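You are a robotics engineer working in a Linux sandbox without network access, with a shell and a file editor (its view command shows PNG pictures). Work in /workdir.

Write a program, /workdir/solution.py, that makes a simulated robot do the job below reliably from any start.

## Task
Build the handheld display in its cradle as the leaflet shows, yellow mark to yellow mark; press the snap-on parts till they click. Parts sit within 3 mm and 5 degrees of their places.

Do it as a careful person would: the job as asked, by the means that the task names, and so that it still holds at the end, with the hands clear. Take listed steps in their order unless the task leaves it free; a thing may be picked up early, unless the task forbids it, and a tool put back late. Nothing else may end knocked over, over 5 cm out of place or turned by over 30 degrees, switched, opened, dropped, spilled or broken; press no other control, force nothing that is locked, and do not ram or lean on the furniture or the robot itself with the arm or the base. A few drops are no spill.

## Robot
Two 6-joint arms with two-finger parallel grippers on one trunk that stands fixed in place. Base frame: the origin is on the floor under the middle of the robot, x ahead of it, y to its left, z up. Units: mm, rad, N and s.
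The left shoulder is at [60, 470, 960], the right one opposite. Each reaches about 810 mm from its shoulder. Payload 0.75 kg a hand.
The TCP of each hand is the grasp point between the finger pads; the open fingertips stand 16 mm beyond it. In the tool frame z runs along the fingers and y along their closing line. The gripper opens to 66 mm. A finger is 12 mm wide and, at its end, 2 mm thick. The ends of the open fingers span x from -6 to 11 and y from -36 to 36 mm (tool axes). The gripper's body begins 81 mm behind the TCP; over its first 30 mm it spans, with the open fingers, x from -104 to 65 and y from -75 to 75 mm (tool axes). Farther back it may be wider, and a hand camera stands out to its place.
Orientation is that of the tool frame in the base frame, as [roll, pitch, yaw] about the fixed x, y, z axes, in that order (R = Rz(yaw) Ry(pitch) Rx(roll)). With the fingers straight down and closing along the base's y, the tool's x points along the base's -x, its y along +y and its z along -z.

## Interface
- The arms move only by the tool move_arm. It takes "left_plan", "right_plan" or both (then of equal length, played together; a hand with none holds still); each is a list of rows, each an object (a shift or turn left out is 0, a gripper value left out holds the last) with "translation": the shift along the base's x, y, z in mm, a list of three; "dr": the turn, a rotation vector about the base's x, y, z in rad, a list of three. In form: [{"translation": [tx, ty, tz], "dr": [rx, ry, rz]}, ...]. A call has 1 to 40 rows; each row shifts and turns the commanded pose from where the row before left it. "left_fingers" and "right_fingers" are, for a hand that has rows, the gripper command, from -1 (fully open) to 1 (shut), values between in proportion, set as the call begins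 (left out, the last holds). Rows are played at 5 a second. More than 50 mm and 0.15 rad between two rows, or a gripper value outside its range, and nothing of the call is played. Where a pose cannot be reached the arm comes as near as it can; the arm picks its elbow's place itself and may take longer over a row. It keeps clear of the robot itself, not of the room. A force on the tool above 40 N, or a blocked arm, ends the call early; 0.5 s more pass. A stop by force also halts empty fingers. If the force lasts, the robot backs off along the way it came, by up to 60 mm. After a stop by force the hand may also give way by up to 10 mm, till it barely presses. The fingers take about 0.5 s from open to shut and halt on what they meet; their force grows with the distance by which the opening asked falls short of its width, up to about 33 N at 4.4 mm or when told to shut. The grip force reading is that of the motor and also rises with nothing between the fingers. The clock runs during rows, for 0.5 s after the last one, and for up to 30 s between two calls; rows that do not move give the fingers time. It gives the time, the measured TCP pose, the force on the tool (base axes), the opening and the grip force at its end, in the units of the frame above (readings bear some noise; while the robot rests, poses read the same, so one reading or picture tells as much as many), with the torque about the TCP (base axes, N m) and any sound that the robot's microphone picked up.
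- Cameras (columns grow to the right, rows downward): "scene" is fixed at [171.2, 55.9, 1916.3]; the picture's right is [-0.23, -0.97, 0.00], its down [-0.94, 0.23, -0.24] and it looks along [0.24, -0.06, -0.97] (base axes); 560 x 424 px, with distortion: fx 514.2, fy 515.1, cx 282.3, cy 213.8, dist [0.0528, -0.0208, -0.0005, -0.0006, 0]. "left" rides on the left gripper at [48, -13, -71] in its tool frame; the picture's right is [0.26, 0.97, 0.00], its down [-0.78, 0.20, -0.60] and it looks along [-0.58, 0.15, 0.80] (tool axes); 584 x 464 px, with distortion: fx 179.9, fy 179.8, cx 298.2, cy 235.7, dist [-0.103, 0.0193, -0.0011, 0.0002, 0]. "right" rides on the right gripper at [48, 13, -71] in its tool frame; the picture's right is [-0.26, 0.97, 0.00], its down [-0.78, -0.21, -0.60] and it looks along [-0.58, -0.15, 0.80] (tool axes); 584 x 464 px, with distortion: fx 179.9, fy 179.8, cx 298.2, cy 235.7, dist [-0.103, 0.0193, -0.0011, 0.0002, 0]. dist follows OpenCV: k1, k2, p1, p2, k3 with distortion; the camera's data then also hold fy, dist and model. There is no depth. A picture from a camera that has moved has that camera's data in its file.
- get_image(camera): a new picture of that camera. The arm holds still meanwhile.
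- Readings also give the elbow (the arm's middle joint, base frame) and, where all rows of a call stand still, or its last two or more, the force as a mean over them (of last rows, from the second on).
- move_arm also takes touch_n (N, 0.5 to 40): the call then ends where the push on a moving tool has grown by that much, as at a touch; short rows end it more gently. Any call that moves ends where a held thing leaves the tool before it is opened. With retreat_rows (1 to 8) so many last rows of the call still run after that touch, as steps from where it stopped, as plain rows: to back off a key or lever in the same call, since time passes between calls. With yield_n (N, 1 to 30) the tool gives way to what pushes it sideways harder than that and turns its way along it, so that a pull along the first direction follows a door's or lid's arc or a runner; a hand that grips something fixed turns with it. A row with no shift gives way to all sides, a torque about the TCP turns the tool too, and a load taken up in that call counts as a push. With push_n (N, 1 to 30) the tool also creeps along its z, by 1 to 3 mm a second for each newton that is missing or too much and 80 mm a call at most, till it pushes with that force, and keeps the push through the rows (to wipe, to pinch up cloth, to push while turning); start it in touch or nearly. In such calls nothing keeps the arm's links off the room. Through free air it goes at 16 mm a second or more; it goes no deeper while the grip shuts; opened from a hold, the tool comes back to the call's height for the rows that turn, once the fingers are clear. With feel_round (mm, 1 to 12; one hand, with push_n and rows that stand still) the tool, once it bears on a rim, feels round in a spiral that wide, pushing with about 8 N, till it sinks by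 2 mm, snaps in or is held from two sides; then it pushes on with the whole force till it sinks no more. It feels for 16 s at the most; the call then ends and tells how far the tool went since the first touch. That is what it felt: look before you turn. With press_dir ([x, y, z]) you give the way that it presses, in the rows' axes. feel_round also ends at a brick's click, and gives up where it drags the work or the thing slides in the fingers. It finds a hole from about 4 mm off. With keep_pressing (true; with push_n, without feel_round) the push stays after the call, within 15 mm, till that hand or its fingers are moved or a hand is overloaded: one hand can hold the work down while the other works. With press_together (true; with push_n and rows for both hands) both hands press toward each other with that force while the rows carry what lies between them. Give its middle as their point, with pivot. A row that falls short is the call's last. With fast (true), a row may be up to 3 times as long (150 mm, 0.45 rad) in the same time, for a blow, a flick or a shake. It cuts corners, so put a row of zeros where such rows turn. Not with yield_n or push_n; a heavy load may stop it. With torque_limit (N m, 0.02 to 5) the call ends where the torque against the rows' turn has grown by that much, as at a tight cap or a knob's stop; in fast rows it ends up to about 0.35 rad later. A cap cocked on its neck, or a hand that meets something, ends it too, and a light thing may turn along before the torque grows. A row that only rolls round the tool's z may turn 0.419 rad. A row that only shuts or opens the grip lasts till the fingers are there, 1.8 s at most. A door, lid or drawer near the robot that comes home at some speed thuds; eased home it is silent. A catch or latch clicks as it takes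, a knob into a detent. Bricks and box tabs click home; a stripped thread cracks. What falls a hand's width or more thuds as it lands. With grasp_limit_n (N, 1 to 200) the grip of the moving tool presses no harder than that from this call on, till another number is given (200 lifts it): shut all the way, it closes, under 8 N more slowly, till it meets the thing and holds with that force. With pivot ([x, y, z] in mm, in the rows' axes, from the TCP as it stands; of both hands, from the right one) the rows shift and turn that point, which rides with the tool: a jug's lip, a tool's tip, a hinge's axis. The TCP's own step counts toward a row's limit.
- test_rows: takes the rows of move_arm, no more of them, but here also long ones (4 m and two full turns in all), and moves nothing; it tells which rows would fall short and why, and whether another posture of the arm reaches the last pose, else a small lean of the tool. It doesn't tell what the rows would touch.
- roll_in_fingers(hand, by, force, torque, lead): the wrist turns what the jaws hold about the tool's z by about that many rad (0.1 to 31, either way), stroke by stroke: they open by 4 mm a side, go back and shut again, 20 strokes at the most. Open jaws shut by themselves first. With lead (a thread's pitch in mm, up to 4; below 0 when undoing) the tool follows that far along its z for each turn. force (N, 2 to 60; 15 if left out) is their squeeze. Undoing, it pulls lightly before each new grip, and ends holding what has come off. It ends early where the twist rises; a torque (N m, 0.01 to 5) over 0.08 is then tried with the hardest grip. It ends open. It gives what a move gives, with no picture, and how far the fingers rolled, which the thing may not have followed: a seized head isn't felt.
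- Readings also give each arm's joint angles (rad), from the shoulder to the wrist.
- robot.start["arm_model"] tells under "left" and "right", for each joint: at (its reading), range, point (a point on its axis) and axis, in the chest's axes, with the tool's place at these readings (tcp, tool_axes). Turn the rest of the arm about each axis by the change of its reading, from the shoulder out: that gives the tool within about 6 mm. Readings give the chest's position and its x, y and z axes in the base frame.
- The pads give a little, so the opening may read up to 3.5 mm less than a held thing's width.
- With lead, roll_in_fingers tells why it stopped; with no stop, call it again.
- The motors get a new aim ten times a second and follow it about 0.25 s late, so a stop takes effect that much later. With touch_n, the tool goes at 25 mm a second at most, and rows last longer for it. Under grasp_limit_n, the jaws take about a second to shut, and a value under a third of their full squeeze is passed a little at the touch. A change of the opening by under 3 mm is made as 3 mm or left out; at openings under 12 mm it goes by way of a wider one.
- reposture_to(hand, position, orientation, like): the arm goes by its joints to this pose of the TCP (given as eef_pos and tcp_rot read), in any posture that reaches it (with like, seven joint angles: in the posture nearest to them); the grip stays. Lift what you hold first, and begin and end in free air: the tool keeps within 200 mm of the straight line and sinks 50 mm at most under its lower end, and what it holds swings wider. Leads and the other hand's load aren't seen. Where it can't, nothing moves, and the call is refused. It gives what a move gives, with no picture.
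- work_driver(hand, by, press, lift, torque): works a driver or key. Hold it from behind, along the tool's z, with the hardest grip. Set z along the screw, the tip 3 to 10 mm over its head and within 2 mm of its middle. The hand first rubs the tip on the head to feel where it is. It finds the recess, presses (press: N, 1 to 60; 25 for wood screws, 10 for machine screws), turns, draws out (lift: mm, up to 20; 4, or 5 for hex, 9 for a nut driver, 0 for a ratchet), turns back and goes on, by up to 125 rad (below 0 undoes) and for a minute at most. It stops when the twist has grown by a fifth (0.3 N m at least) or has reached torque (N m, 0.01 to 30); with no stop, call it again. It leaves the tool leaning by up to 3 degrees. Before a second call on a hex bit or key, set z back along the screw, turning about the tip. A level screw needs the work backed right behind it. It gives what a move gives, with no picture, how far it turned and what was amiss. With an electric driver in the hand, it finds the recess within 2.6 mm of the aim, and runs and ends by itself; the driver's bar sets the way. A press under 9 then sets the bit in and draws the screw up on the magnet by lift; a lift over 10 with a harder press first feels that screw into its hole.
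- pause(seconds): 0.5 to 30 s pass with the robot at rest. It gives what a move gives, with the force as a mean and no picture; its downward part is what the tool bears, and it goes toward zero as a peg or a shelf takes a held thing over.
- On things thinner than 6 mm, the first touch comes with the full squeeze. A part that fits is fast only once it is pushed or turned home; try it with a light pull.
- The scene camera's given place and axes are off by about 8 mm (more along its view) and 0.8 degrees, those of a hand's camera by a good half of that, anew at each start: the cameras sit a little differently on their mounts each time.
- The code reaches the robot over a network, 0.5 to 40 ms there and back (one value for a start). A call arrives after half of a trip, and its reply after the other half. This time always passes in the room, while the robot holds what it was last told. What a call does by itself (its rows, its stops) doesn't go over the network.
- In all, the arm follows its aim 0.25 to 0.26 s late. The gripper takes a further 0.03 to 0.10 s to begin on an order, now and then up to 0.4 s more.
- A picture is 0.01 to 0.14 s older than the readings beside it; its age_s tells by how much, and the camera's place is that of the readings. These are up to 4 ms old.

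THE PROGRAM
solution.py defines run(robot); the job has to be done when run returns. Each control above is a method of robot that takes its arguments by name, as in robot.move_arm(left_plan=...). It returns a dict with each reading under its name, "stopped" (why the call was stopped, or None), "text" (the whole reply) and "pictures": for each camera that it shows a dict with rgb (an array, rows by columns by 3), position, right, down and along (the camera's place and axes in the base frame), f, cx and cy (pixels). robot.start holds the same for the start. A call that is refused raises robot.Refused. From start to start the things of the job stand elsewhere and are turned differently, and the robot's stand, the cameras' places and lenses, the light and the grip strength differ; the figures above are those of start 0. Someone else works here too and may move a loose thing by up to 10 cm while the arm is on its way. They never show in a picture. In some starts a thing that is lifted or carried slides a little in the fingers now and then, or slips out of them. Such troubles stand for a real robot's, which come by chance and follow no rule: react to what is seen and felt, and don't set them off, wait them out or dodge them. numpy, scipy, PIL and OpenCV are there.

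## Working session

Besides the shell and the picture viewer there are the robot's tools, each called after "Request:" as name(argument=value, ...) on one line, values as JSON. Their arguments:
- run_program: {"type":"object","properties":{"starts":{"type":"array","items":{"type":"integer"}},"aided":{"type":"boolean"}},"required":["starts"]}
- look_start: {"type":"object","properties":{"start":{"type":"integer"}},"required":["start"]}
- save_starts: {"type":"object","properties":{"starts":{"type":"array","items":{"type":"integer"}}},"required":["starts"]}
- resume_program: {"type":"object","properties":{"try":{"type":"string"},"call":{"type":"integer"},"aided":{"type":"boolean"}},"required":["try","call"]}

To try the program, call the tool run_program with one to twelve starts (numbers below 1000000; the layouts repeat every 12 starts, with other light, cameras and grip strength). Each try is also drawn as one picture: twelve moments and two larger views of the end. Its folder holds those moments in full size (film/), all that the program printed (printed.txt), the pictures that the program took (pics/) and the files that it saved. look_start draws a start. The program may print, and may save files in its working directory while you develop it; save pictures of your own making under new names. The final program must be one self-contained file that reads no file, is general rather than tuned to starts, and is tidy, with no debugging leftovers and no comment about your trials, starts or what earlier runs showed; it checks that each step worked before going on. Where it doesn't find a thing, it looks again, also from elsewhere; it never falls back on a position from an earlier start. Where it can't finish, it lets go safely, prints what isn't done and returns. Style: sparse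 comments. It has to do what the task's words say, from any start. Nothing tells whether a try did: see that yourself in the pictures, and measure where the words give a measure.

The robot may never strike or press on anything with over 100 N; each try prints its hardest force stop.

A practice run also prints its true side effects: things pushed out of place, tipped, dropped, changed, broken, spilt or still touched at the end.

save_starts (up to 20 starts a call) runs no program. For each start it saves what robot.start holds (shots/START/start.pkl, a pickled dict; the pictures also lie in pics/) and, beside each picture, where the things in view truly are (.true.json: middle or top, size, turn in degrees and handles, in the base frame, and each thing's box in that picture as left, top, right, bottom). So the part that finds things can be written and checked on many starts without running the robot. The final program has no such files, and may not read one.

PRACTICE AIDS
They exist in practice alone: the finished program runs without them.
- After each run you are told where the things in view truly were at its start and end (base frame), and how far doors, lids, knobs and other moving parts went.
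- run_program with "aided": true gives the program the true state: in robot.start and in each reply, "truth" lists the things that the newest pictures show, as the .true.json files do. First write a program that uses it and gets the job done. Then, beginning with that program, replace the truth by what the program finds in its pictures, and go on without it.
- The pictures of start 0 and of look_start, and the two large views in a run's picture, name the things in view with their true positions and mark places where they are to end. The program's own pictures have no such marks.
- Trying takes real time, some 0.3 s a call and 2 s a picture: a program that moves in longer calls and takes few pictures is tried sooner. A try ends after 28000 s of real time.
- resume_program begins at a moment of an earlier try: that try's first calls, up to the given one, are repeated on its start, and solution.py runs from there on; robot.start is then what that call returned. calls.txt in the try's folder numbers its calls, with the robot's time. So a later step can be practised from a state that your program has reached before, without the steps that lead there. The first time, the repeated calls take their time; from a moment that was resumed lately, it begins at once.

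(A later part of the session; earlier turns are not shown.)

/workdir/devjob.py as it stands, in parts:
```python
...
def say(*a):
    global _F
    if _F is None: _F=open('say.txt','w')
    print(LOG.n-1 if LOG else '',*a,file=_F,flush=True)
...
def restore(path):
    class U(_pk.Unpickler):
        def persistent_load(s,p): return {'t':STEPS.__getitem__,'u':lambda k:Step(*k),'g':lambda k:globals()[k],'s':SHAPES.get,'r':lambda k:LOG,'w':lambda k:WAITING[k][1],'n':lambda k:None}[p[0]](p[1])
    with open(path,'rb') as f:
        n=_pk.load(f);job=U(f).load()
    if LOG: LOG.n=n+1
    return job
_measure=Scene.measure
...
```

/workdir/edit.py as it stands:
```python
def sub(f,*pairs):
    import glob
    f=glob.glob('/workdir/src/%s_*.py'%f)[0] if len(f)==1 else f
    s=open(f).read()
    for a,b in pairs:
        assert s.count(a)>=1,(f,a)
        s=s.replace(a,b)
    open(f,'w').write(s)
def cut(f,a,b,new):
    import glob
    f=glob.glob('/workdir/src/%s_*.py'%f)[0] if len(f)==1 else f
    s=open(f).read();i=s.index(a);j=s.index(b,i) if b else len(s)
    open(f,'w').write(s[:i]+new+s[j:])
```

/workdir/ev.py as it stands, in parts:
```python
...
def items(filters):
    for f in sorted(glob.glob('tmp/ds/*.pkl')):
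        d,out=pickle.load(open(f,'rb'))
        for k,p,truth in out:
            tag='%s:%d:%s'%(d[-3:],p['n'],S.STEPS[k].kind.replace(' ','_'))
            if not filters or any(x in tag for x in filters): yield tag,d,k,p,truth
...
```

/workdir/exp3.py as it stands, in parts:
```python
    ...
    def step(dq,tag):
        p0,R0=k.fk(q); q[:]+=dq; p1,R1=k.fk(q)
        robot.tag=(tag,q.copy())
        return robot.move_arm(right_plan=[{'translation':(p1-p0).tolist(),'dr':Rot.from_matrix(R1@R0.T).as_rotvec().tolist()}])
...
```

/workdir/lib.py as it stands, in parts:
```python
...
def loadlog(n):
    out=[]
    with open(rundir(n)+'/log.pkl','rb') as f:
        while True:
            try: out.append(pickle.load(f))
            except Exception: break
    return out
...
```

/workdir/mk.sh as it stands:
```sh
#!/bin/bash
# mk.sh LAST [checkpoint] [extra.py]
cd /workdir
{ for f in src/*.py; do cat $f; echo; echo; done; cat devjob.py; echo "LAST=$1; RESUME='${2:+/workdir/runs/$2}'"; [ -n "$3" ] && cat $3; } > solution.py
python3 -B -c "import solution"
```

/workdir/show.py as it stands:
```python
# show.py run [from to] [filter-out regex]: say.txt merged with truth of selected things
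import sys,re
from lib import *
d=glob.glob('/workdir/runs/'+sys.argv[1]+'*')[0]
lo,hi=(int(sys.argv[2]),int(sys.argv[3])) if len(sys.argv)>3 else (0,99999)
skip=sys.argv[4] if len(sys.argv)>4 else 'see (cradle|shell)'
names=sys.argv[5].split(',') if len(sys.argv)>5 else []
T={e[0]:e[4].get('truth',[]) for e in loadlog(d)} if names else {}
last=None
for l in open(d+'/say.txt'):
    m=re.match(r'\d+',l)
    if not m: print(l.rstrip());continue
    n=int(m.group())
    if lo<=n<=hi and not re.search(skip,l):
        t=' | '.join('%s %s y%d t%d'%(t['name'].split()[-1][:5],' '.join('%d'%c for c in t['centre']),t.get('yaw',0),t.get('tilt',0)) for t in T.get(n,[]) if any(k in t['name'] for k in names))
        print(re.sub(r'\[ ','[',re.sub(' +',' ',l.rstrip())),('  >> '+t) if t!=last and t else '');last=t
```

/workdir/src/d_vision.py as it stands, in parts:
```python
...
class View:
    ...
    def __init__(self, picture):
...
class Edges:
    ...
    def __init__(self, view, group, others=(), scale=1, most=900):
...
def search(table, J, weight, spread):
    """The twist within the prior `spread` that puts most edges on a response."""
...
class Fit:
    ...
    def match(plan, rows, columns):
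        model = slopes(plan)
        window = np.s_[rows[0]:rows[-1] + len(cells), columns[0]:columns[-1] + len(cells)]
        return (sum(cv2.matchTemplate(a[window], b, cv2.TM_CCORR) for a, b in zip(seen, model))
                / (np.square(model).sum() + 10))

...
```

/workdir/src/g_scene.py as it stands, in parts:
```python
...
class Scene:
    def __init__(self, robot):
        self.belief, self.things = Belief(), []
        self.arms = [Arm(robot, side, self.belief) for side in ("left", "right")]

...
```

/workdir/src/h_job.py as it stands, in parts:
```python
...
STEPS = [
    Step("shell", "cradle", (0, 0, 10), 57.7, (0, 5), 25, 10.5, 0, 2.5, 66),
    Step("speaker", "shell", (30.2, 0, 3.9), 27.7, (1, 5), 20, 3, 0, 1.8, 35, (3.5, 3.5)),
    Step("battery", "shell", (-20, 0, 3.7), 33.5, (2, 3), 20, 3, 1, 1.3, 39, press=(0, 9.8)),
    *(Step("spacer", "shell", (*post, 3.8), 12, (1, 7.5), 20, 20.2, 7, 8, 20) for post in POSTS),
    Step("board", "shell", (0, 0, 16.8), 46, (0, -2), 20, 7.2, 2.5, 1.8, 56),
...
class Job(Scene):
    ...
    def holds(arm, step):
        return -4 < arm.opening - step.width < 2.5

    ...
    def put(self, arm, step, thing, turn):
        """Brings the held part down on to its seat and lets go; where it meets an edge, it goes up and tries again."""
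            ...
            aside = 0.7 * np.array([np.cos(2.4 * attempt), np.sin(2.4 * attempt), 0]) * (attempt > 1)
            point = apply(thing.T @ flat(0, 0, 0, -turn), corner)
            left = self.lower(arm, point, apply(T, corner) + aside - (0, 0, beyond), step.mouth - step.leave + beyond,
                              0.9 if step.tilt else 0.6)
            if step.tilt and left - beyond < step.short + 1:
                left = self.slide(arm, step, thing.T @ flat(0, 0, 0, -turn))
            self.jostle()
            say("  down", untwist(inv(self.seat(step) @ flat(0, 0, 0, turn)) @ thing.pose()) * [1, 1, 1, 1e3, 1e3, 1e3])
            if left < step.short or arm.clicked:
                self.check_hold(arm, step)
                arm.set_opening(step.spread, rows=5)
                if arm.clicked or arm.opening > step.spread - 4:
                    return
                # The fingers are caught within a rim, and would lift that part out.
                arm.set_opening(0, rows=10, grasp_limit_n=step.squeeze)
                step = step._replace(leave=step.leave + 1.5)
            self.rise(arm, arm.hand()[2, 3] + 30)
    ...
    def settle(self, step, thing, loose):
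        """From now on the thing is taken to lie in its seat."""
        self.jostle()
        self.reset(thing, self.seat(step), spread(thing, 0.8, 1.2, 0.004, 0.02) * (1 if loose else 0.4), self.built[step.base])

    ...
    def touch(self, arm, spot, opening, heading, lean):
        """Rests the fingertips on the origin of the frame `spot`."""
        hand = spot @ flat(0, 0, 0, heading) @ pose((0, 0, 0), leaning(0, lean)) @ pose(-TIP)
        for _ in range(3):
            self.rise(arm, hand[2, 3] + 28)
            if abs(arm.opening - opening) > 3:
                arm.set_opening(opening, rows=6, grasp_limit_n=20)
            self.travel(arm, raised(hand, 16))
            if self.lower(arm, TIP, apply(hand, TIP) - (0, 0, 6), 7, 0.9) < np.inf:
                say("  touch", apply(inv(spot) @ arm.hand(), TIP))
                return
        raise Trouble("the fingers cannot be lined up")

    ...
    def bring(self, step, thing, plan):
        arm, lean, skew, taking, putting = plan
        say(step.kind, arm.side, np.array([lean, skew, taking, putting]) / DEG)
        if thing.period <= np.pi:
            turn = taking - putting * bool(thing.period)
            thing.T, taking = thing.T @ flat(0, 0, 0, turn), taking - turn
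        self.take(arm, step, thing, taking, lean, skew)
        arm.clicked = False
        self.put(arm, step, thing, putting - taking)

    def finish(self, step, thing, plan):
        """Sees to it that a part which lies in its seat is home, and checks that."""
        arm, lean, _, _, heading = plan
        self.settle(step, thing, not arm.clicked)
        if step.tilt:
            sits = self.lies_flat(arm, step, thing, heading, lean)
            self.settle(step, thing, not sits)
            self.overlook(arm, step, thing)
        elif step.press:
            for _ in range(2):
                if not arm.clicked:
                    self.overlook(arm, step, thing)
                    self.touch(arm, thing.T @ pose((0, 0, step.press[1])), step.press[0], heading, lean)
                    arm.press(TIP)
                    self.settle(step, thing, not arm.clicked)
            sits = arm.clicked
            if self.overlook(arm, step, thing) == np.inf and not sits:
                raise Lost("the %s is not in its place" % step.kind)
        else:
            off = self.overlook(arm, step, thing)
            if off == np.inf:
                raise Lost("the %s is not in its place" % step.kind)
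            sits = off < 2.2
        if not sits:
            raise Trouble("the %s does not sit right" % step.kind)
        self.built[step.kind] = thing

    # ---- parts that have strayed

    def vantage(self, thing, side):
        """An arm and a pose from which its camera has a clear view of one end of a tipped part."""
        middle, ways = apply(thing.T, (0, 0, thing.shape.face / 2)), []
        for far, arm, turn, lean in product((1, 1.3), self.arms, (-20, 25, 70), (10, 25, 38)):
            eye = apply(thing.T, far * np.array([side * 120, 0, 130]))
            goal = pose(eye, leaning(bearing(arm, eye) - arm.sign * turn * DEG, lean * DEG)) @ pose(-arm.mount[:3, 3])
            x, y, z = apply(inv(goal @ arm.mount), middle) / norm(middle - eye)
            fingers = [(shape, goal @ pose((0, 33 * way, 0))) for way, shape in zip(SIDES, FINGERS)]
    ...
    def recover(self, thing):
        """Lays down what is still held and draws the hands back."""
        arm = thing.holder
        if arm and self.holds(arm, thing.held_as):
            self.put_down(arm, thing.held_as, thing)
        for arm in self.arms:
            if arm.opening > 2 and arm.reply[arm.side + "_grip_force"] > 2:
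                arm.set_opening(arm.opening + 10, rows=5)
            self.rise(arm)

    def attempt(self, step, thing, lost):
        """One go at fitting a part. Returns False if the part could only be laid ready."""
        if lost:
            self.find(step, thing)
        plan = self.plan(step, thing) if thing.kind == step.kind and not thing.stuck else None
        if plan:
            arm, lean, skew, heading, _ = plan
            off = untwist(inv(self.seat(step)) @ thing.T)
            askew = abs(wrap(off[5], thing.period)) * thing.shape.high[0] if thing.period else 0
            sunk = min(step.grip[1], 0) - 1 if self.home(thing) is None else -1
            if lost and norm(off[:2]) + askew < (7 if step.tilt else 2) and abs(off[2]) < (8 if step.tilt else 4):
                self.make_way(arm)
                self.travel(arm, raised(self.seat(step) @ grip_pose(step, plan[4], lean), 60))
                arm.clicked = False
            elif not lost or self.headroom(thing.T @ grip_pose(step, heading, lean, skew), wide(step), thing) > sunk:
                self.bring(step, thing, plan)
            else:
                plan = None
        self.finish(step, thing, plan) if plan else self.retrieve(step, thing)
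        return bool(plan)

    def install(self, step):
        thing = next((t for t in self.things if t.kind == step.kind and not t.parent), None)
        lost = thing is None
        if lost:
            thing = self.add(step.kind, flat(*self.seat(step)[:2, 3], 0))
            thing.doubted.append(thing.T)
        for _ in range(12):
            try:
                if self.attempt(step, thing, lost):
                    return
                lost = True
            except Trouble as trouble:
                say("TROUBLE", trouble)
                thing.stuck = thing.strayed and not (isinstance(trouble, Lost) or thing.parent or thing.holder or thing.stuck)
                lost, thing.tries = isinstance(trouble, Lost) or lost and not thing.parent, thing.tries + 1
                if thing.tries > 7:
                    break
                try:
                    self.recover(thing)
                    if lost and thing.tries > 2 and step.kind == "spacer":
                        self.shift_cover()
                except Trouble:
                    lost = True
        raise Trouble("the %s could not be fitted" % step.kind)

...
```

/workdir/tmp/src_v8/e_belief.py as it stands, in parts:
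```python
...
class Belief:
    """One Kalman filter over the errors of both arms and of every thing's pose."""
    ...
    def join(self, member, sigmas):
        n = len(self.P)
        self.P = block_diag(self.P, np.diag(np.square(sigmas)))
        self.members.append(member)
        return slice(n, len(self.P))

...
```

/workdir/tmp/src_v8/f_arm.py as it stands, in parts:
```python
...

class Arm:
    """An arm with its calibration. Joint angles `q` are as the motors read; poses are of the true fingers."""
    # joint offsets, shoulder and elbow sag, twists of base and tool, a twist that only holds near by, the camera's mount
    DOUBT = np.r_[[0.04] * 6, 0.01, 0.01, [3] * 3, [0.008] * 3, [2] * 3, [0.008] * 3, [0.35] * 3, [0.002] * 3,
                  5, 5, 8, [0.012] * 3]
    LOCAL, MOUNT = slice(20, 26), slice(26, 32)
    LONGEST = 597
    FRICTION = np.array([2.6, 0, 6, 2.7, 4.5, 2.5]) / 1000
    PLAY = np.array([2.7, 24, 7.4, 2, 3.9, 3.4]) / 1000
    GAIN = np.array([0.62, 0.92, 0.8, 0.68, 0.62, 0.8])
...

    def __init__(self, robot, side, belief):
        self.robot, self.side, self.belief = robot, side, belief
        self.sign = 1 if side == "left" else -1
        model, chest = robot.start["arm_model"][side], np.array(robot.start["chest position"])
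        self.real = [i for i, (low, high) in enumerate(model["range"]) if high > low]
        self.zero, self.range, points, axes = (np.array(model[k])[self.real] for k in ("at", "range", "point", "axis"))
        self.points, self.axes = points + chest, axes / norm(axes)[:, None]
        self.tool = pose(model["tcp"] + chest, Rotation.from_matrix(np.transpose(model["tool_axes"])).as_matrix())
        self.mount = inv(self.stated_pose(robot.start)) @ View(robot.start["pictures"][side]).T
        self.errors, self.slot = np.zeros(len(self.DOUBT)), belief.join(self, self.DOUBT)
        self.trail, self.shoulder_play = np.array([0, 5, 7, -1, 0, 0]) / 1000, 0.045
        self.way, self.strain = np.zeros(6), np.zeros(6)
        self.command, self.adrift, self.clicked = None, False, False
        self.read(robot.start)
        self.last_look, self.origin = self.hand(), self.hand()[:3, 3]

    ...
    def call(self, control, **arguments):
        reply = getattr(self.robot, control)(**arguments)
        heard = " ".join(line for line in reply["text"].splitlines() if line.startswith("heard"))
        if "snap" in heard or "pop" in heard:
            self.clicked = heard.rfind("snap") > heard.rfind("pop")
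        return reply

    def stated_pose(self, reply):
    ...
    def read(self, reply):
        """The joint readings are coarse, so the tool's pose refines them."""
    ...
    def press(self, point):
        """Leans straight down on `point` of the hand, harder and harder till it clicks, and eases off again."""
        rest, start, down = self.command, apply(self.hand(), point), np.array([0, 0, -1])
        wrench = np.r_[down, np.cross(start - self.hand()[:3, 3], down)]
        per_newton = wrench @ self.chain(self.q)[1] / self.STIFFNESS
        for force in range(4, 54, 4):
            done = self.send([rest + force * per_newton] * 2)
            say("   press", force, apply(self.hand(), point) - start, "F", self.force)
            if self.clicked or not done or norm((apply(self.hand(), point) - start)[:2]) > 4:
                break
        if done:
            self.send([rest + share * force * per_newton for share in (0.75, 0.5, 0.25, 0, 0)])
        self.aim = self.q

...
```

```bash
cd /workdir && python3 -B show.py 041_start175 965 1070 'see (cradle|shell|frame|board)' "key cap" | cut -c1-170
```

```text
965 nudge [0.8 0.7 24. ] F [7.8 10.8 -2.5]   >> cap 517 -36 793 y-88 t0 | cap 500 -36 794 y-123 t0
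966 nudge [1.1 3.1 22.6] F [4.3 5.2 0.5] 
967 nudge [1.4 0.7 17.1] F [4.5 4.6 0.4] 
968 nudge [-0.2 0.6 13.4] F [3.9 3.9 0.7] 
969 nudge [0.6 -0.2 12.5] F [-5.1 -7.5 2.3] 
970 nudge [0. 0.7 9.9] F [-4.5 -6.5 2.5] 
971 nudge [0.2 0.8 8.7] F [-5.4 -5.5 2.5] 
972 nudge [0.5 1.6 8.1] F [3.1 3.2 2.5]   >> cap 517 -36 793 y-88 t0 | cap 501 -36 794 y-123 t0
973 nudge [0.3 1.2 8. ] F [-4.3 -5.5 2. ]   >> cap 517 -36 793 y-88 t0 | cap 500 -36 794 y-122 t1
974 nudge [0.5 1. 8.1] F [-3.4 -1.3 2.9]   >> cap 517 -36 793 y-88 t0 | cap 501 -36 794 y-123 t0
975 nudge [0.4 0.9 8.1] F [-4.2 -6. 1.5] 
976 nudge [1.7 1.5 7.9] F [3.3 5.9 5.2]   >> cap 517 -36 793 y-88 t0 | cap 501 -36 794 y-123 t2
978 nudge [-0.2 -0.1 21.8] F [-7.5 -9.2 1.5]   >> cap 517 -36 793 y-89 t0 | cap 501 -37 794 y-122 t0
979 nudge [0.2 -0.2 19.2] F [-3.4 -3.1 2.2] 
980 nudge [-0.3 1.1 17.1] F [-0.1 -1.4 2.7] 
981 nudge [-0.1 -0.2 13.5] F [-5.8 -6.8 2.6] 
982 nudge [-0. 0.1 11.5] F [-4.1 -4.6 2.8] 
983 nudge [0.1 -0.3 8.2] F [-4.7 -7.3 3. ] 
984 nudge [0.1 0.6 8. ] F [-4.5 -6. 2.7]   >> cap 517 -36 793 y-89 t0 | cap 501 -36 794 y-122 t0
985 nudge [0.3 0.9 7.8] F [-6.7 -8.1 3.7]   >> cap 517 -36 793 y-88 t0 | cap 501 -36 794 y-122 t1
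986 nudge [0.5 0.9 7.8] F [-3.2 -1.9 2.7]   >> cap 517 -36 793 y-88 t0 | cap 501 -36 794 y-122 t0
987 nudge [0.6 0.9 7.9] F [-4.3 -3.1 2.9] 
988 nudge [0.2 0.7 8. ] F [-4.7 -6.2 1.7]   >> cap 517 -36 793 y-88 t0 | cap 501 -36 794 y-122 t1
989 nudge [0.5 0.9 8.2] F [-3.9 -5.1 2.6]   >> cap 517 -36 793 y-88 t0 | cap 501 -36 794 y-122 t0
990 nudge [1.4 2.1 7.5] F [3.9 5.8 5.2]   >> cap 517 -36 793 y-88 t0 | cap 501 -36 794 y-122 t2
992 nudge [0.9 1.7 23.3] F [1.5 1.4 3.1]   >> cap 517 -36 793 y-88 t0 | cap 501 -36 794 y-121 t0
993 nudge [0.1 0.3 20. ] F [1.6 2.3 2.7] 
994 nudge [-0.2 0.2 18.6] F [0.8 0.7 3.8] 
995 nudge [-0.8 -0.4 14.2] F [-2.3 -3.6 2.3] 
996 nudge [-0.2 0.2 12.3] F [-0.1 0.2 3.7] 
997 nudge [0. 0.2 9.6] F [-1.2 -0.1 2.2] 
998 nudge [-0.2 -0.1 8.5] F [-2. -2.1 2.2] 
999 nudge [0.3 0.3 7.9] F [-0.2 -0.5 3.7] 
1000 nudge [0.3 0.4 8. ] F [-3.8 -3.5 4.5] 
1001 nudge [0.6 0.6 7.9] F [-6.8 -8. 4. ]   >> cap 517 -36 793 y-88 t0 | cap 501 -36 794 y-121 t1
1002 nudge [1. 0.8 7.7] F [-7.4 -9.4 5.8]   >> cap 517 -36 793 y-88 t0 | cap 501 -36 794 y-121 t2
1003 nudge [0.5 0.8 7.6] F [-2.8 -5.3 4. ]   >> cap 517 -36 793 y-88 t0 | cap 501 -36 794 y-121 t1
1004 nudge [0.5 0.8 7.7] F [-2.1 -4.8 3.3] 
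1005 nudge [0.1 0.8 7.9] F [-4.4 -6.2 2.9] 
1006 nudge [0.2 0.5 8. ] F [-5.7 -5.1 3.1]   >> cap 517 -36 793 y-88 t0 | cap 501 -36 794 y-121 t0
1007 nudge [0.9 1.1 7.9] F [-5.7 -7.2 5.7]   >> cap 517 -36 793 y-88 t0 | cap 501 -36 794 y-121 t1
1008 nudge [1.6 1.9 7.4] F [3.2 5. 5.4]   >> cap 517 -36 793 y-88 t0 | cap 502 -36 794 y-121 t3
1008 TROUBLE the fingers cannot be lined up 
1009 yellow cap right [30. 0. 120. 105.]   >> cap 517 -36 793 y-88 t0 | cap 501 -36 794 y-120 t0
1013 see cover OK 0.62 n195 s1 [0.1 0.3 0.1 -0.7 0.8 -0.9] 
1013 see yellow cap NO 0.33 n20 s0 [-0.5 -0.9 -0. 0.1 0. -0. ] 
1015 see cover OK 0.66 n210 s1 [0.3 -0. -0. -0.6 0.1 -2. ] 
1015 see yellow cap NO 0.36 n20 s0 [-0.1 -1. 0. 0.1 0.1 -0. ] 
1015 nudge [0.5 -0.9 16.9] F [-0.7 0. 3.4] 
1016 nudge [-1. 1.2 15.2] F [1.5 1.7 2.5] 
1017 nudge [0.2 -1.3 11.2] F [-1.5 -1.9 2. ] 
1018 nudge [-1.2 0.4 8.3] F [-0.1 -1. 2.6] 
1019 nudge [0.7 -1. 6.3] F [-1.5 0.4 2.4] 
1020 nudge [-0.8 0.3 2.6] F [-0.7 -1.3 1.7] 
1021 nudge [0.4 -0.3 1.4] F [0.8 1.9 3.1] 
1022 nudge [-0.7 0. -0.7] F [-2.5 -3.1 2.2] 
1023 gripped 12.0 18.7 [-2. -1.9 3.2]   >> cap 516 -36 793 y-89 t0 | cap 500 -36 794 y-112 t1
1028 see cover OK 0.71 n356 s1 [-0.2 0. -0. 1.8 -1.7 -2.9]   >> cap 516 -37 793 y-89 t0 | cap 387 -8 824 y-127 t1
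1028 see yellow cap OK 0.61 n13 s1 [-0.7 0.2 -1.4 -19.9 3.6 0. ] 
1032 see cover OK 0.75 n185 s1 [0.2 -0. -0. -0.9 1.3 -2. ]   >> cap 516 -37 793 y-89 t0 | cap 501 -37 828 y-127 t0
1032 see yellow cap NO 0.59 n14 s0 [0.2 0.2 -0.2 -4.4 -6.2 0. ] 
1034 see cover OK 0.69 n195 s0 [0.1 -0.1 0.1 -0.6 1.4 -0.9]   >> cap 516 -37 793 y-89 t0 | cap 500 -35 812 y-127 t0
1034 see yellow cap NO 0.51 n13 s0 [0.1 0.1 -0.1 -5.3 1.3 0. ] 
1034 hover [0.2 1.2 18.1 0.7 -3.6 -0.9] 
1034 nudge [-0.2 1.2 17.4] F [1.9 1.4 3.3] 
1035 nudge [-0.1 -1. 13. ] F [-4.5 -4. 2.8]   >> cap 516 -37 793 y-89 t0 | cap 500 -37 808 y-127 t0
1036 nudge [0.4 -0.4 10. ] F [-2. -1.2 3. ]   >> cap 516 -37 793 y-89 t0 | cap 501 -36 805 y-127 t0
1037 nudge [0.1 0.5 8.1] F [-1.6 -0.2 2.4]   >> cap 516 -37 793 y-89 t0 | cap 500 -36 803 y-127 t0
1038 nudge [-0.7 0.5 6.8] F [-4.1 -3. 1.7]   >> cap 516 -37 793 y-89 t0 | cap 500 -36 801 y-127 t0
1039 nudge [0.3 -1.4 3.8] F [-6.3 -6.1 1.9]   >> cap 516 -37 793 y-89 t0 | cap 501 -37 799 y-127 t1
1040 nudge [0.6 0.6 1.7] F [-0.1 -1.2 3.4]   >> cap 517 -36 793 y-88 t0 | cap 501 -35 797 y-127 t0
1041 nudge [0.3 0.4 0.4] F [-2.2 -4.1 2.6]   >> cap 517 -36 793 y-88 t0 | cap 500 -35 795 y-127 t0
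1042 nudge [-0.1 0.3 -0.8] F [-5.7 -8.8 2.7]   >> cap 517 -36 793 y-88 t0 | cap 500 -36 794 y-127 t0
1042 down [-0. 0.3 -0.1 -4. 2.5 -0.7] 
1047 see cover OK 0.71 n232 s1 [-0. -0.1 -0. -0.5 -1. -3.4] 
1047 see yellow cap OK 0.41 n20 s0 [-0.3 0. -0.1 0. -0.2 0.1] 
1047 left True [-0.2 -0. -0. 0. -0.1 0. ] 
1050 nudge [0.5 1.3 24.2] F [7.6 9.1 -3.1] 
1051 nudge [1.3 2.4 21.1] F [5.1 5.7 0. ] 
1052 nudge [-1. 1.3 16.1] F [5.4 6.6 -0.2] 
1053 nudge [1.7 -0.6 13.8] F [2.9 4.5 0.8] 
1054 nudge [0.4 1.1 13.9] F [-4.1 -5.7 1.5] 
1055 nudge [0.4 1.1 12.1] F [2.9 1.3 3.1] 
1056 nudge [0.1 -0.1 8.4] F [-7. -8.4 1.7] 
1057 nudge [0.4 -0.3 8.1] F [-4.3 -5. 2.6] 
1058 nudge [0.6 0. 8.1] F [-3.8 -4.5 3.4]   >> cap 517 -36 793 y-88 t0 | cap 501 -35 794 y-128 t0
1059 nudge [0.8 0.3 8.2] F [-3.7 -6. 4.1]   >> cap 517 -36 793 y-88 t0 | cap 501 -35 794 y-128 t1
1060 nudge [1.3 0.8 8.2] F [-6.6 -9.6 5.3]   >> cap 517 -36 793 y-88 t0 | cap 501 -35 794 y-128 t2
1061 nudge [1.6 1.5 7.3] F [4.1 3.5 6.3]   >> cap 517 -36 793 y-88 t0 | cap 501 -35 794 y-127 t4
1061 touch [-1.5 1.6 1.3] 
1062 TEXT ['heard: snap']   >> cap 517 -36 793 y-88 t0 | cap 501 -35 793 y-127 t4
1062 press 4 [-0.3 -0. -1. ] F [4. 4.3 9.1] 
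1067 see cover OK 0.70 n218 s1 [-0. 0.1 0. -0.7 -1.1 -1.5]   >> cap 516 -36 793 y-88 t0 | cap 500 -36 793 y-128 t0
1067 see yellow cap OK 0.43 n20 s0 [0. 0.1 -0. -0.1 0. -0. ] 
1067 left True [0. 0. -0. -0. 0. -0.] 
1067 CHECKPOINT 16 
1067 green cap right [30. 0. 45. 105.] 
```

```bash
cd /workdir && cat > e5.py <<'E'
from edit import *
sub('f',('''class Arm:
    """An arm with its calibration.''','''class Ear:
    """Keeps track of whether the part being fitted has clicked home and stayed there."""
    clicked = False

    def listen(self, reply):
        heard = " ".join(line for line in reply["text"].splitlines() if line.startswith("heard"))
        if "snap" in heard or "pop" in heard:
            self.clicked = heard.rfind("snap") > heard.rfind("pop")
        return reply


class Arm:
    """An arm with its calibration.'''),
('''    def __init__(self, robot, side, belief):
        self.robot, self.side, self.belief = robot, side, belief
''','''    def __init__(self, robot, side, belief, ear):
        self.robot, self.side, self.belief, self.ear = robot, side, belief, ear
'''),('self.command, self.adrift, self.clicked = None, False, False','self.command, self.adrift = None, False'),
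('''        reply = getattr(self.robot, control)(**arguments)
        heard = " ".join(line for line in reply["text"].splitlines() if line.startswith("heard"))
        if "snap" in heard or "pop" in heard:
            self.clicked = heard.rfind("snap") > heard.rfind("pop")
        return reply
''','''        return self.ear.listen(getattr(self.robot, control)(**arguments))
'''),('if self.clicked or not done','if self.ear.clicked or not done'))
sub('g',('''        self.belief, self.things = Belief(), []
        self.arms = [Arm(robot, side, self.belief) for''','''        self.belief, self.ear, self.things = Belief(), Ear(), []
        self.arms = [Arm(robot, side, self.belief, self.ear) for'''))
sub('h',('''        arm.clicked = False
        self.put(''','''        self.put('''),('''                arm.clicked = False
''',''),('arm.clicked','self.ear.clicked'),
('(0, 0, 6), 7, 0.9) < np.inf:','(0, 0, 6), 9, 0.9) < np.inf:'),
('''        if arm and self.holds(arm, thing.held_as):
''','''        if arm and self.holds(arm, thing.held_as) and not self.ear.clicked:
'''),
('''        lost = thing is None
''','''        lost, self.ear.clicked = thing is None, False
'''),
('''        """One go at fitting a part. Returns False if the part could only be laid ready."""
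        if lost:
''','''        """One go at fitting a part. Returns False if the part could only be laid ready."""
        if step.press and self.ear.clicked:
            self.settle(step, thing, False)
            return True
        if lost:
'''),
('''        self.built[step.kind] = thing

    # ---- parts that''','''
    # ---- parts that'''),
('''                if self.attempt(step, thing, lost):
                    return
''','''                if self.attempt(step, thing, lost):
                    self.built[step.kind] = thing
                    return
'''))
E
python3 e5.py; ./mk.sh 18; grep -n "clicked" src/*.py; for r in runs/04[01]* runs/039*; do grep -h "TEXT" $r/say.txt | sed 's/^[0-9]* *//' ; done | sort | uniq -c
```

```text
src/f_arm.py:12:    """Keeps track of whether the part being fitted has clicked home and stayed there."""
src/f_arm.py:13:    clicked = False
src/f_arm.py:18:            self.clicked = heard.rfind("snap") > heard.rfind("pop")
src/f_arm.py:264:            if self.ear.clicked or not done or norm((apply(self.hand(), point) - start)[:2]) > 4:
src/h_job.py:587:            if left < step.short or self.ear.clicked:
src/h_job.py:590:                if self.ear.clicked or arm.opening > step.spread - 4:
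src/h_job.py:658:        self.settle(step, thing, not self.ear.clicked)
src/h_job.py:665:                if not self.ear.clicked:
src/h_job.py:669:                    self.settle(step, thing, not self.ear.clicked)
src/h_job.py:670:            sits = self.ear.clicked
src/h_job.py:762:        if arm and self.holds(arm, thing.held_as) and not self.ear.clicked:
src/h_job.py:771:        if step.press and self.ear.clicked:
src/h_job.py:794:        lost, self.ear.clicked = thing is None, False
    176 TEXT ['heard: snap']
      3 TEXT ['heard: thud']
```

```bash
cd /workdir && cat > nm.py <<'E'
# nm.py RUN : near misses per step
import sys,re,glob,collections
import numpy as np
A=collections.defaultdict(lambda:collections.defaultdict(list))
for d in sorted(sum([glob.glob('/workdir/runs/'+a+'*') for a in sys.argv[1:]],[])):
    try: S=open(d+'/say.txt').read().split('\n')
    except Exception: continue
    k=-1;C=collections.Counter();out=[];last=0;snap=None
    K='shell speaker battery sp1 sp2 sp3 sp4 board frame guide diffuser screen bezel cover red yellow green knob'.split()
    for l in S:
        m=re.match(r'(\d+) +(\w+)',l)
        if not m: continue
        n,w=int(m.group(1)),m.group(2)
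        if w=='CHECKPOINT':
            if k>=0:
                odd=[f'{x}x{C[x]}' for x,lim in (('hover',1),('rubbed',0),('touch',2 if K[k] in('speaker','guide','diffuser','screen') else 1),('TROUBLE',0),('STOP',0),('gripped',1)) if C[x]>lim]
                if odd: out.append(f'{K[k]}@{last}:'+','.join(odd))
                A[K[k]]['calls'].append(n-last)
            k=int(l.split()[-1]);C.clear();last=n;force=0
        C[w]+=1
        if w=='press': force=int(l.split()[2])
        if 'snap' in l and k>=0: A[K[k]]['snap'].append('put' if not C['down'] else 'rel' if not C['left'] else force+4 if C['touch'] else 't')
        if w=='touch' and K[k] in('battery','frame','bezel','cover','red','yellow','green','knob'): A[K[k]]['touch'].append(np.array(re.search(r'\[(.*?)\]',l).group(1).split(),float))
        if w=='down': A[K[k]]['down'].append(np.array(re.search(r'\[(.*?)\]',l).group(1).split(),float)[:3])
    print(d[-12:],' '.join(out))
np.set_printoptions(precision=1,suppress=True)
for k,a in A.items():
    print(k,'calls',int(np.median(a['calls'] or [0])),'snap',a['snap'],*(['touch max',np.abs(a['touch']).max(0)] if a['touch'] else []),'down z',np.percentile(np.array(a['down'])[:,2],[0,50,100]) if a['down'] else '')
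E
python3 nm.py 041
```

```text
041_start164 
041_start165 speaker@95:hoverx2 sp3@343:hoverx2 frame@490:TROUBLEx1,STOPx1,grippedx2 guide@581:hoverx2 screen@755:hoverx2
041_start166 
041_start167 sp1@212:hoverx2
041_start168 guide@505:TROUBLEx1,STOPx1,grippedx2 diffuser@604:TROUBLEx1,grippedx2 cover@848:TROUBLEx1 yellow@998:TROUBLEx1,STOPx1,grippedx2
041_start169 
041_start170 bezel@688:hoverx2 knob@1022:hoverx2
041_start171 shell@54:TROUBLEx1,STOPx1,grippedx2 battery@197:TROUBLEx1,STOPx1,grippedx2
041_start172 diffuser@548:hoverx2
041_start173 
041_start174 
041_start175 yellow@912:hoverx2,TROUBLEx1,grippedx2
shell calls 40 snap [] down z [-0.1  0.3  0.6]
speaker calls 65 snap [] down z [-0.4  1.2  4.2]
battery calls 62 snap [4, 12, 12, 12, 12, 8, 12, 8, 8, 't', 16, 12] touch max [1.7 2.1 2.2] down z [0.6 1.  1.3]
sp1 calls 43 snap [] down z [ 2.8  5.8 21.4]
sp2 calls 43 snap [] down z [3.7 6.2 7.3]
sp3 calls 45 snap [] down z [ 5.6  6.7 21.7]
sp4 calls 44 snap [] down z [5.3 6.6 7.3]
board calls 37 snap [] down z [0.3 0.9 2.8]
frame calls 62 snap [16, 16, 20, 16, 12, 8, 16, 20, 16, 12, 12, 20] touch max [1.5 2.  1.1] down z [1.5 2.  2.4]
guide calls 72 snap [] down z [-0.8  2.1  7.5]
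diffuser calls 69 snap [] down z [ 3.1  5.7 11.6]
screen calls 66 snap [] down z [3.6 5.3 9.3]
bezel calls 59 snap [12, 24, 16, 12, 20, 20, 24, 16, 16, 20, 16, 20] touch max [2.  2.  1.9] down z [0.8 1.3 4.1]
cover calls 68 snap [8, 16, 16, 12, 20, 8, 12, 12, 20, 4, 12, 20] touch max [1.4 1.5 2.1] down z [1.1 1.3 1.7]
red calls 60 snap [8, 'rel', 4, 4, 8, 4, 4, 4, 8, 8, 't', 't'] touch max [2.  2.7 1.5] down z [-0.3  1.  25. ]
yellow calls 66 snap [12, 16, 4, 8, 'put', 4, 4, 8, 4, 4, 4] touch max [2.5 1.7 1.9] down z [-0.1  1.1  1.6]
green calls 63 snap [4, 4, 8, 4, 12, 8, 4, 4, 4, 8, 4] touch max [2.6 1.9 2.1] down z [0.6 1.  1.4]
knob calls 65 snap [12, 12, 20, 12, 20, 12, 20, 4, 24, 24, 20] touch max [1.7 2.7 1.4] down z [0.7 1.1 7.2]
```

```bash
cd /workdir && for s in 164 166 169 170; do python3 - <<E
import re
S=open('runs/041_start$s/say.txt').read()
t=S[S.index('CHECKPOINT 7'):S.index('CHECKPOINT 8')]
print('\n'.join(l[:120] for l in t[t.index('gripped'):].split('\n') if not re.search('see (cradle|shell)',l)))
E
done
```

```text
gripped 45.1 18.7 [-4.5  1.5  5.8]
419      see board OK 0.63 n611 s0 [-0.1 -0.1  0.   1.2 -2.5 -0.1]
422      see board OK 0.69 n595 s0 [ 0.  -0.1 -0.1  0.4 -0.7 -0.3]
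424      see board OK 0.69 n593 s0 [-0.  -0.   0.1 -0.3 -0.6 -0.8]
424   hover [  0.9  -0.4  20.8   4.8 -11.5  -3.7]
424    nudge [-0.4 -0.9 18.3] F [-1.2  1.1  1.8]
425    nudge [-0.4  1.8 12.1] F [-11.7  10.4   1.3]
426    nudge [0.4 1.2 6.3] F [-2.3  3.5  2.4]
427    nudge [-1.3  0.6  3.5] F [-8.5  8.1  3.4]
428    nudge [-1.3  0.8 -1.8] F [-9.   7.7  3.2]
428   down [-0.8 -1.3  0.7 -1.8 -1.5 -4.9]
433      see board OK 0.73 n507 s1 [-0.4 -0.9 -0.1 -0.7  0.3  0. ]
433   left True [-0.4 -0.8 -0.1 -0.2  0.1 -0.1]
433 
gripped 45.2 19.2 [-1.4 -0.2  6.2]
430      see board OK 0.66 n610 s1 [ 0.4 -0.1 -0.4 -0.1 -2.5 -3.2]
433      see board OK 0.71 n596 s0 [ 0.  -0.  -0.2  0.5  0.1 -0.4]
435      see board OK 0.72 n595 s0 [ 0.  -0.  -0.   1.5  0.7 -0.2]
435   hover [ 0.2 -0.4 21.   4.9  0.9  3.3]
435    nudge [-0.3 -0.3 18.5] F [ 3.3 -3.7  1.6]
436    nudge [-1.4  0.6 13. ] F [-7.5  7.3  1.4]
437    nudge [-0.9  0.2  9.6] F [ 0.1 -0.4  1.9]
438    nudge [-0.6  0.4  6.7] F [-1.1  1.3  1.1]
439    nudge [-0.4 -0.1  5.8] F [ 4.7 -3.1  2.7]
440    nudge [-0.5  0.1  5.1] F [-4.8  3.3  2.2]
441    nudge [0.  0.7 5. ] F [ 0.2 -0.5  0.7]
442    nudge [-0.7  1.   2. ] F [-13.8  11.6   1.9]
443    nudge [-0.5 -0.4 -2.2] F [-3.   1.4  2.9]
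443   down [ 0.4 -0.5  0.3  1.8  3.1  6.5]
448      see board OK 0.80 n540 s0 [ 0.5  0.  -0.4  0.   0.9  4.2]
448   left True [ 0.4  0.  -0.3  0.   0.2  4.1]
448 
gripped 45.1 19.0 [-2.4 -0.9  4.2]
398      see board OK 0.66 n615 s1 [-0.6 -0.1 -0.3 -0.1 -4.9  1. ]
401      see board OK 0.71 n600 s0 [-0.  -0.1 -0.2 -0.3  0.  -0.3]
403      see board OK 0.72 n597 s0 [-0.  -0.  -0.1 -0.2 -0.1 -0.4]
403   hover [ 0.9  0.1 21.6  5.4 -5.   2.4]
403    nudge [ 0.2 -0.9 19.1] F [ 1.7 -1.4  2.6]
404    nudge [-0.7 -0.2 15.6] F [-6.7  4.7  1.2]
405    nudge [ 0.1 -0.2 14.2] F [ 3.9 -2.   1.2]
406    nudge [-0.5  0.4 10.2] F [-4.3  3.9  2.7]
407    nudge [-1.3  1.3  4. ] F [-9.4  7.6  2.1]
408    nudge [ 0.  -0.3  1.3] F [-13.2  11.1   2. ]
409    nudge [ 0.  -0.3  0.8] F [-8.3  5.5  2.6]
410    nudge [ 0.1  0.5 -1.6] F [-8.5  5.6  3. ]
410   down [-0.5  0.1  0.9 -2.8  4.7  0.5]
415      see board OK 0.78 n510 s0 [-0.   0.5 -0.3  1.1 -0.1  0.8]
415   left True [-0.   0.4 -0.2  0.3 -0.   0.8]
415 
gripped 45.0 19.1 [-4.5 -0.9  3.3]
388      see board OK 0.66 n610 s20 [-0.3 -0.1 -2.   2.1 63.9  1.6]
391      see board OK 0.72 n608 s0 [ 0.  -0.1 -0.2 -0.   1.8 -0.7]
393      see board OK 0.71 n580 s0 [ 0.  -0.  -0.1  1.1  0.6  0.1]
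393   hover [ 0.4 -0.2 20.7 -0.2  1.3  2.3]
393    nudge [-0.1 -0.4 18.2] F [-0.2 -0.8  2.3]
394    nudge [ 0.2 -0.2 16.5] F [-0.6  0.9  2.5]
395    nudge [ 0.  -0.  13.6] F [-2.1  2.5  3.3]
396    nudge [ 0.3 -0.2 11.4] F [ 2.4 -1.4  3.1]
397    nudge [-1.1  0.4  6.6] F [-7.7  5.5  2.4]
398    nudge [-1.   0.6  4.5] F [-5.8  5.5  2.7]
399    nudge [ 0.2 -0.6  3. ] F [-12.3   9.9   2.4]
400    nudge [-0.1 -0.4  1.1] F [-4.8  3.4  2.4]
401    nudge [-0.6  0.  -1.7] F [-9.3  7.1  2.7]
401   down [-0.  -0.6  0.8 -6.6  5.7  1.6]
406      see board OK 0.78 n482 s0 [ 0.1 -0.4 -0.4 -0.4  0.6  2.2]
406   left True [ 0.1 -0.4 -0.2 -0.1  0.2  2. ]
406 
```

```bash
cd /workdir && cat > vf.py <<'E'
# vf.py RUN : last true pose of each part against its seat (aided runs)
import sys
from lib import *
SEAT={'round speaker':(30.2,0,759),'battery':(-20,0,759),'circuit board':(0,0,781),'backlight frame':(-20,0,775),'light guide':(-20,0,776),'diffuser':(-20,0,778),'black screen':(-20,0,779),'steel bezel':(-20,0,779.5),'front cover':(0,0,775),'red key cap':(27,16,793),'yellow key cap':(27,0,793),'green key cap':(27,-16,793),'black wheel cap':(54,0,795),'back shell':(0,0,762)}
for d in sorted(glob.glob('/workdir/runs/'+sys.argv[1]+'*')):
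    last={};shell=None
    for e in loadlog(d):
        T=e[4].get('truth',[])
        sh=[t for t in T if t['name']=='back shell']
        if sh: shell=np.array(sh[0]['centre'])
        for t in T:
            if shell is None or 'yaw' not in t: continue
            c=np.array(t['centre']);p=np.array([shell[1]-c[1],c[0]-shell[0],c[2]])
            if t['name']=='white spacer' and np.hypot(*p[:2])<75: last['sp%+d%+d'%tuple(np.sign(p[:2]))]=(p-(60*np.sign(p[0]),15*np.sign(p[1]),760),0,min(t.get('tilt',0),180-t.get('tilt',0)))
            elif t['name'] in SEAT:
                per=360 if t['name'] in('battery','circuit board','black screen','front cover','back shell') else 0 if 'cap' in t['name'] or 'speaker' in t['name'] else 180
                last[t['name']]=(p-SEAT[t['name']],(t['yaw']+90+per/2)%per-per/2 if per else 0,t.get('tilt',0))
    bad={k:v for k,v in last.items() if np.abs(v[0]).max()>1.6 or abs(v[1])>2 or v[2]>2}
    print(d[-12:],len(last),'parts',[(k,v[0].round(1).tolist(),v[1],v[2]) for k,v in bad.items()])
E
python3 -B vf.py 041
python3 - <<'E'
from edit import *
sub('/workdir/devjob.py',("    if LOG: LOG.n=n+1\n","""    if not hasattr(job,'ear'):
        job.ear=Ear()
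        for a in job.arms: a.ear=job.ear
        for t in job.things: t.__dict__.setdefault('stuck',False)
    if LOG: LOG.n=n+1
"""))
E
cat > exp21.py <<'E'
STEPS[7]=STEPS[7]._replace(grip=(0,-5))
E
grep "CHECKPOINT 7" runs/041_start170/say.txt; ./mk.sh 8 041_start170/cp_7.pkl exp21.py; sed -n 1,3p runs/041_start170/calls.txt; grep -n "^36[0-9]" runs/041_start170/calls.txt | cut -c1-100
```

```text
041_start164 18 parts []
041_start165 17 parts []
041_start166 18 parts []
041_start167 16 parts []
041_start168 18 parts [('diffuser', [0.0, -1.0, 0.0], -1.0, 180)]
041_start169 16 parts [('light guide', [0.0, 2.0, 0.0], -1.0, 0)]
041_start170 16 parts []
041_start171 18 parts []
041_start172 17 parts [('green key cap', [292.0, 176.0, -41.0], 0, 0)]
041_start173 17 parts []
041_start174 16 parts [('back shell', [0.0, 0.0, -10.0], -2.0, 0), ('round speaker', [-1.2, -1.0, -10.0], 0, 0), ('circuit board', [-1.0, -1.0, -10.0], -2.0, 0), ('light guide', [-1.0, 0.0, -10.0], -1.0, 0), ('diffuser', [-1.0, 0.0, -10.0], -2.0, 0), ('black screen', [-1.0, 0.0, -10.0], -2.0, 0), ('battery', [0.0, 0.0, -10.0], -2.0, 0), ('backlight frame', [-1.0, 0.0, -10.0], -2.0, 0), ('steel bezel', [-1.0, 0.0, -9.5], -2.0, 0), ('front cover', [0.0, 0.0, -10.0], -2.0, 0), ('red key cap', [0.0, -2.0, -9.0], 0, 0), ('yellow key cap', [264.0, 301.0, -41.0], 0, 0), ('sp-1-1', [-1.0, 2.0, -10.0], 0, 0), ('sp-1+1', [0.0, 2.0, -10.0], 0, 0), ('sp+1-1', [-1.0, -3.0, -10.0], 0, 0), ('sp+1+1', [1.0, -2.0, -10.0], 0, 0)]
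041_start175 16 parts []
368 CHECKPOINT 7
1 2.0 s reposture_to
2 3.7 s reposture_to
3 3.7 s get_image
360:360 710.0 s move_arm
361:361 710.7 s move_arm
362:362 711.5 s move_arm
363:363 712.2 s move_arm
364:364 713.9 s move_arm
365:365 716.5 s move_arm
366:366 718.5 s move_arm
367:367 719.4 s move_arm
368:368 719.4 s get_image
369:369 725.1 s move_arm
```

Request:
resume_program(try="041_start170", call=368, aided=true)

```text
start 170: the program ran to its end; ended at 782 s after 43 calls; force stops 0; side effects: none; picture: runs/042_start170/film.png
truly, at the start (base frame, mm): back shell middle [398.0, -261.0, 752.0], turned -73.0 degrees; round speaker middle [557.0, -339.0, 745.0], turned -88.0 degrees; white spacer middle [611.0, -258.0, 752.0], turned -87.0 degrees; white spacer middle [614.0, -310.0, 752.0], turned -87.0 degrees; white spacer middle [616.0, -361.0, 752.0], turned -87.0 degrees; white spacer middle [619.0, -413.0, 752.0], turned -87.0 degrees; circuit board middle [398.0, 345.0, 771.0], turned -71.0 degrees; light guide middle [468.0, 410.0, 758.0], turned -76.0 degrees; diffuser middle [494.0, 321.0, 757.0], turned -73.0 degrees; black screen middle [520.0, 233.0, 758.0], turned -70.0 degrees; battery middle [456.0, -430.0, 745.0], turned -109.0 degrees; backlight frame middle [439.0, 206.0, 763.0], turned -73.0 degrees; steel bezel middle [575.0, 346.0, 756.0], turned -73.0 degrees; front cover middle [517.0, -217.0, 751.0], turned -70.0 degrees; red key cap middle [661.0, -255.0, 752.0], turned -87.0 degrees; yellow key cap middle [664.0, -307.0, 752.0], turned -87.0 degrees
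truly, at the end (base frame, mm): back shell middle [500.0, -10.0, 762.0], turned -90.0 degrees; circuit board middle [501.0, -10.0, 781.0], turned -90.0 degrees; light guide middle [468.0, 410.0, 758.0], turned -76.0 degrees; backlight frame middle [439.0, 206.0, 763.0], turned -73.0 degrees; steel bezel middle [575.0, 346.0, 756.0], turned -73.0 degrees; front cover middle [517.0, -217.0, 751.0], turned -70.0 degrees; yellow key cap middle [665.0, -308.0, 752.0], turned -87.0 degrees; green key cap middle [668.0, -360.0, 752.0], turned -87.0 degrees; black wheel cap middle [670.0, -412.0, 754.0], turned -87.0 degrees; panel holder middle [494.0, 321.0, 748.0], turned -73.0 degrees; tare key middle [409.0, -852.0, 791.0], slid to -0.0 (shut 0.0, open 2.0); peg holder middle [642.0, -335.0, 745.0], turned -87.0 degrees; bench scale middle [335.0, -910.0, 778.0], turned 90.0 degrees
truly, parts that move: tare key slides from 0 (shut) to 2 (open) mm: -0 at the start, -0 to -0 on the way, -0 at the end
```

```bash
cd /workdir && python3 -B show.py 042 368 500 'see (cradle|shell)' "board,shell" | cut -c1-170; python3 - <<'E'
from lib import *
for e in loadlog(42):
    if 'left_fingers' in e[3]: print(e[0],33*(1-e[3]['left_fingers']),e[4]['left_gripper_width'])
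E
```

```text
368 CHECKPOINT 7 
368 board left [30. 0. 0. 0.] 
373 see board OK 0.78 n623 s0 [0. -0. -1. -1. -1.3 5.9]   >> shell 500 -10 762 y-90 t0 | board 398 345 771 y-71 t0
376 see board OK 0.78 n617 s0 [0.1 0.1 -0.3 0.2 -1.5 -0.1] 
376 nudge [2.2 -0.4 17.6] F [-1.3 0.3 4.4] 
377 nudge [-0.3 0.6 14.8] F [-0.1 -0.7 3.5] 
378 nudge [-0.7 0.2 11.6] F [-0.3 1.1 3.8] 
379 nudge [-0.5 -0.2 8.8] F [1.1 0.4 4. ] 
380 nudge [1. -0.4 6. ] F [-4.4 1.4 2.7] 
381 nudge [0.3 -0.7 2.9] F [-3.7 -0.4 4.5] 
382 nudge [-0. 0.4 1. ] F [-4.6 0. 4. ] 
383 nudge [0.4 -0. 0.7] F [-3.7 0.4 4.3] 
384 nudge [0.6 0.2 0.3] F [-4.6 -1. 4.3] 
385 gripped 45.0 19.1 [-2.9 0.3 3.7]   >> shell 500 -10 762 y-90 t0 | board 400 345 772 y-71 t0
390 see board OK 0.67 n609 s23 [0.1 -0.2 -2.7 39.2 37.5 -9.6]   >> shell 500 -10 762 y-90 t0 | board 379 -17 837 y-90 t4
393 see board OK 0.72 n611 s1 [0. -0.1 -0.3 7.9 2.3 0.7]   >> shell 500 -10 762 y-90 t0 | board 499 -10 820 y-90 t1
395 see board OK 0.73 n591 s0 [0. -0. -0.2 2.7 0.4 -0.3]   >> shell 500 -10 762 y-90 t0 | board 500 -10 801 y-90 t0
395 hover [-0.4 -0.7 19.8 5.1 -2.3 1.4] 
395 nudge [-0.7 0.4 17.3] F [-11.8 7.8 2.9] 
396 nudge [0.7 -0.7 16.3] F [-2.6 2.7 2.2]   >> shell 500 -10 762 y-90 t0 | board 501 -11 800 y-90 t1
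397 nudge [0. 0.1 11.6] F [-8.9 6.9 2.9]   >> shell 500 -10 762 y-90 t0 | board 501 -10 795 y-90 t0
398 nudge [0.1 0.1 8.6] F [-6.4 5.4 2.9]   >> shell 500 -10 762 y-90 t0 | board 500 -10 792 y-90 t0
399 nudge [0.1 0.3 5.2] F [-11.7 8.2 2.1]   >> shell 500 -10 762 y-90 t0 | board 500 -10 789 y-90 t0
400 nudge [0.8 -0.6 4.9] F [-0.8 -0.5 2.2]   >> shell 500 -10 762 y-90 t0 | board 501 -11 789 y-90 t1
401 nudge [0.4 -0.1 1.1] F [-11. 9.9 3.2]   >> shell 500 -10 762 y-90 t0 | board 501 -10 785 y-90 t0
402 nudge [0.6 -0.2 1. ] F [-11.5 9.2 3.7] 
403 nudge [0.7 -0.5 1. ] F [-3.8 2.7 3.2]   >> shell 501 -10 762 y-90 t0 | board 501 -11 785 y-90 t0
404 nudge [0.8 -0.4 -0.4] F [-6. 4.2 2.6]   >> shell 501 -10 762 y-90 t0 | board 501 -11 783 y-90 t0
404 down [0.4 0.7 2.1 8.7 -6.3 -0.8] 
409 see board OK 0.79 n469 s1 [0.5 0.2 -0.4 0.1 2. -3.7]   >> shell 500 -10 762 y-90 t0 | board 501 -10 781 y-90 t0
409 left True [0.4 0.2 -0.2 0. 0.5 -3.6] 
409 CHECKPOINT 8 
409 ALL DONE 
372 60.0 60.1
385 0.0 45.0
405 56.0 56.2
407 66.0 65.9
```

```bash
cd /workdir && cat > exp21.py <<'E'
STEPS[7]=STEPS[7]._replace(grip=(0,-5.5),leave=-0.5,short=4)
E
./mk.sh 8 041_start170/cp_7.pkl exp21.py
```

```text
(no output)
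```

Request:
resume_program(try="041_start170", call=368, aided=true)

```text
start 170: the program ran to its end; ended at 838 s after 76 calls; force stops 0; side effects: none; picture: runs/043_start170/film.png
truly, at the start (base frame, mm): back shell middle [398.0, -261.0, 752.0], turned -73.0 degrees; round speaker middle [557.0, -339.0, 745.0], turned -88.0 degrees; white spacer middle [611.0, -258.0, 752.0], turned -87.0 degrees; white spacer middle [614.0, -310.0, 752.0], turned -87.0 degrees; white spacer middle [616.0, -361.0, 752.0], turned -87.0 degrees; white spacer middle [619.0, -413.0, 752.0], turned -87.0 degrees; circuit board middle [398.0, 345.0, 771.0], turned -71.0 degrees; light guide middle [468.0, 410.0, 758.0], turned -76.0 degrees; diffuser middle [494.0, 321.0, 757.0], turned -73.0 degrees; black screen middle [520.0, 233.0, 758.0], turned -70.0 degrees; battery middle [456.0, -430.0, 745.0], turned -109.0 degrees; backlight frame middle [439.0, 206.0, 763.0], turned -73.0 degrees; steel bezel middle [575.0, 346.0, 756.0], turned -73.0 degrees; front cover middle [517.0, -217.0, 751.0], turned -70.0 degrees; red key cap middle [661.0, -255.0, 752.0], turned -87.0 degrees; yellow key cap middle [664.0, -307.0, 752.0], turned -87.0 degrees
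truly, at the end (base frame, mm): back shell middle [500.0, -11.0, 762.0], turned -90.0 degrees; circuit board middle [500.0, -11.0, 781.0], turned -90.0 degrees; light guide middle [468.0, 410.0, 758.0], turned -76.0 degrees; backlight frame middle [439.0, 206.0, 763.0], turned -73.0 degrees; steel bezel middle [575.0, 346.0, 756.0], turned -73.0 degrees; front cover middle [517.0, -217.0, 751.0], turned -70.0 degrees; yellow key cap middle [665.0, -308.0, 752.0], turned -87.0 degrees; green key cap middle [668.0, -360.0, 752.0], turned -87.0 degrees; black wheel cap middle [670.0, -412.0, 754.0], turned -87.0 degrees; panel holder middle [494.0, 321.0, 748.0], turned -73.0 degrees; tare key middle [409.0, -852.0, 791.0], slid to -0.0 (shut 0.0, open 2.0); peg holder middle [642.0, -335.0, 745.0], turned -87.0 degrees; bench scale middle [335.0, -910.0, 778.0], turned 90.0 degrees
truly, parts that move: tare key slides from 0 (shut) to 2 (open) mm: -0 at the start, -0 to -0 on the way, -0 at the end
```

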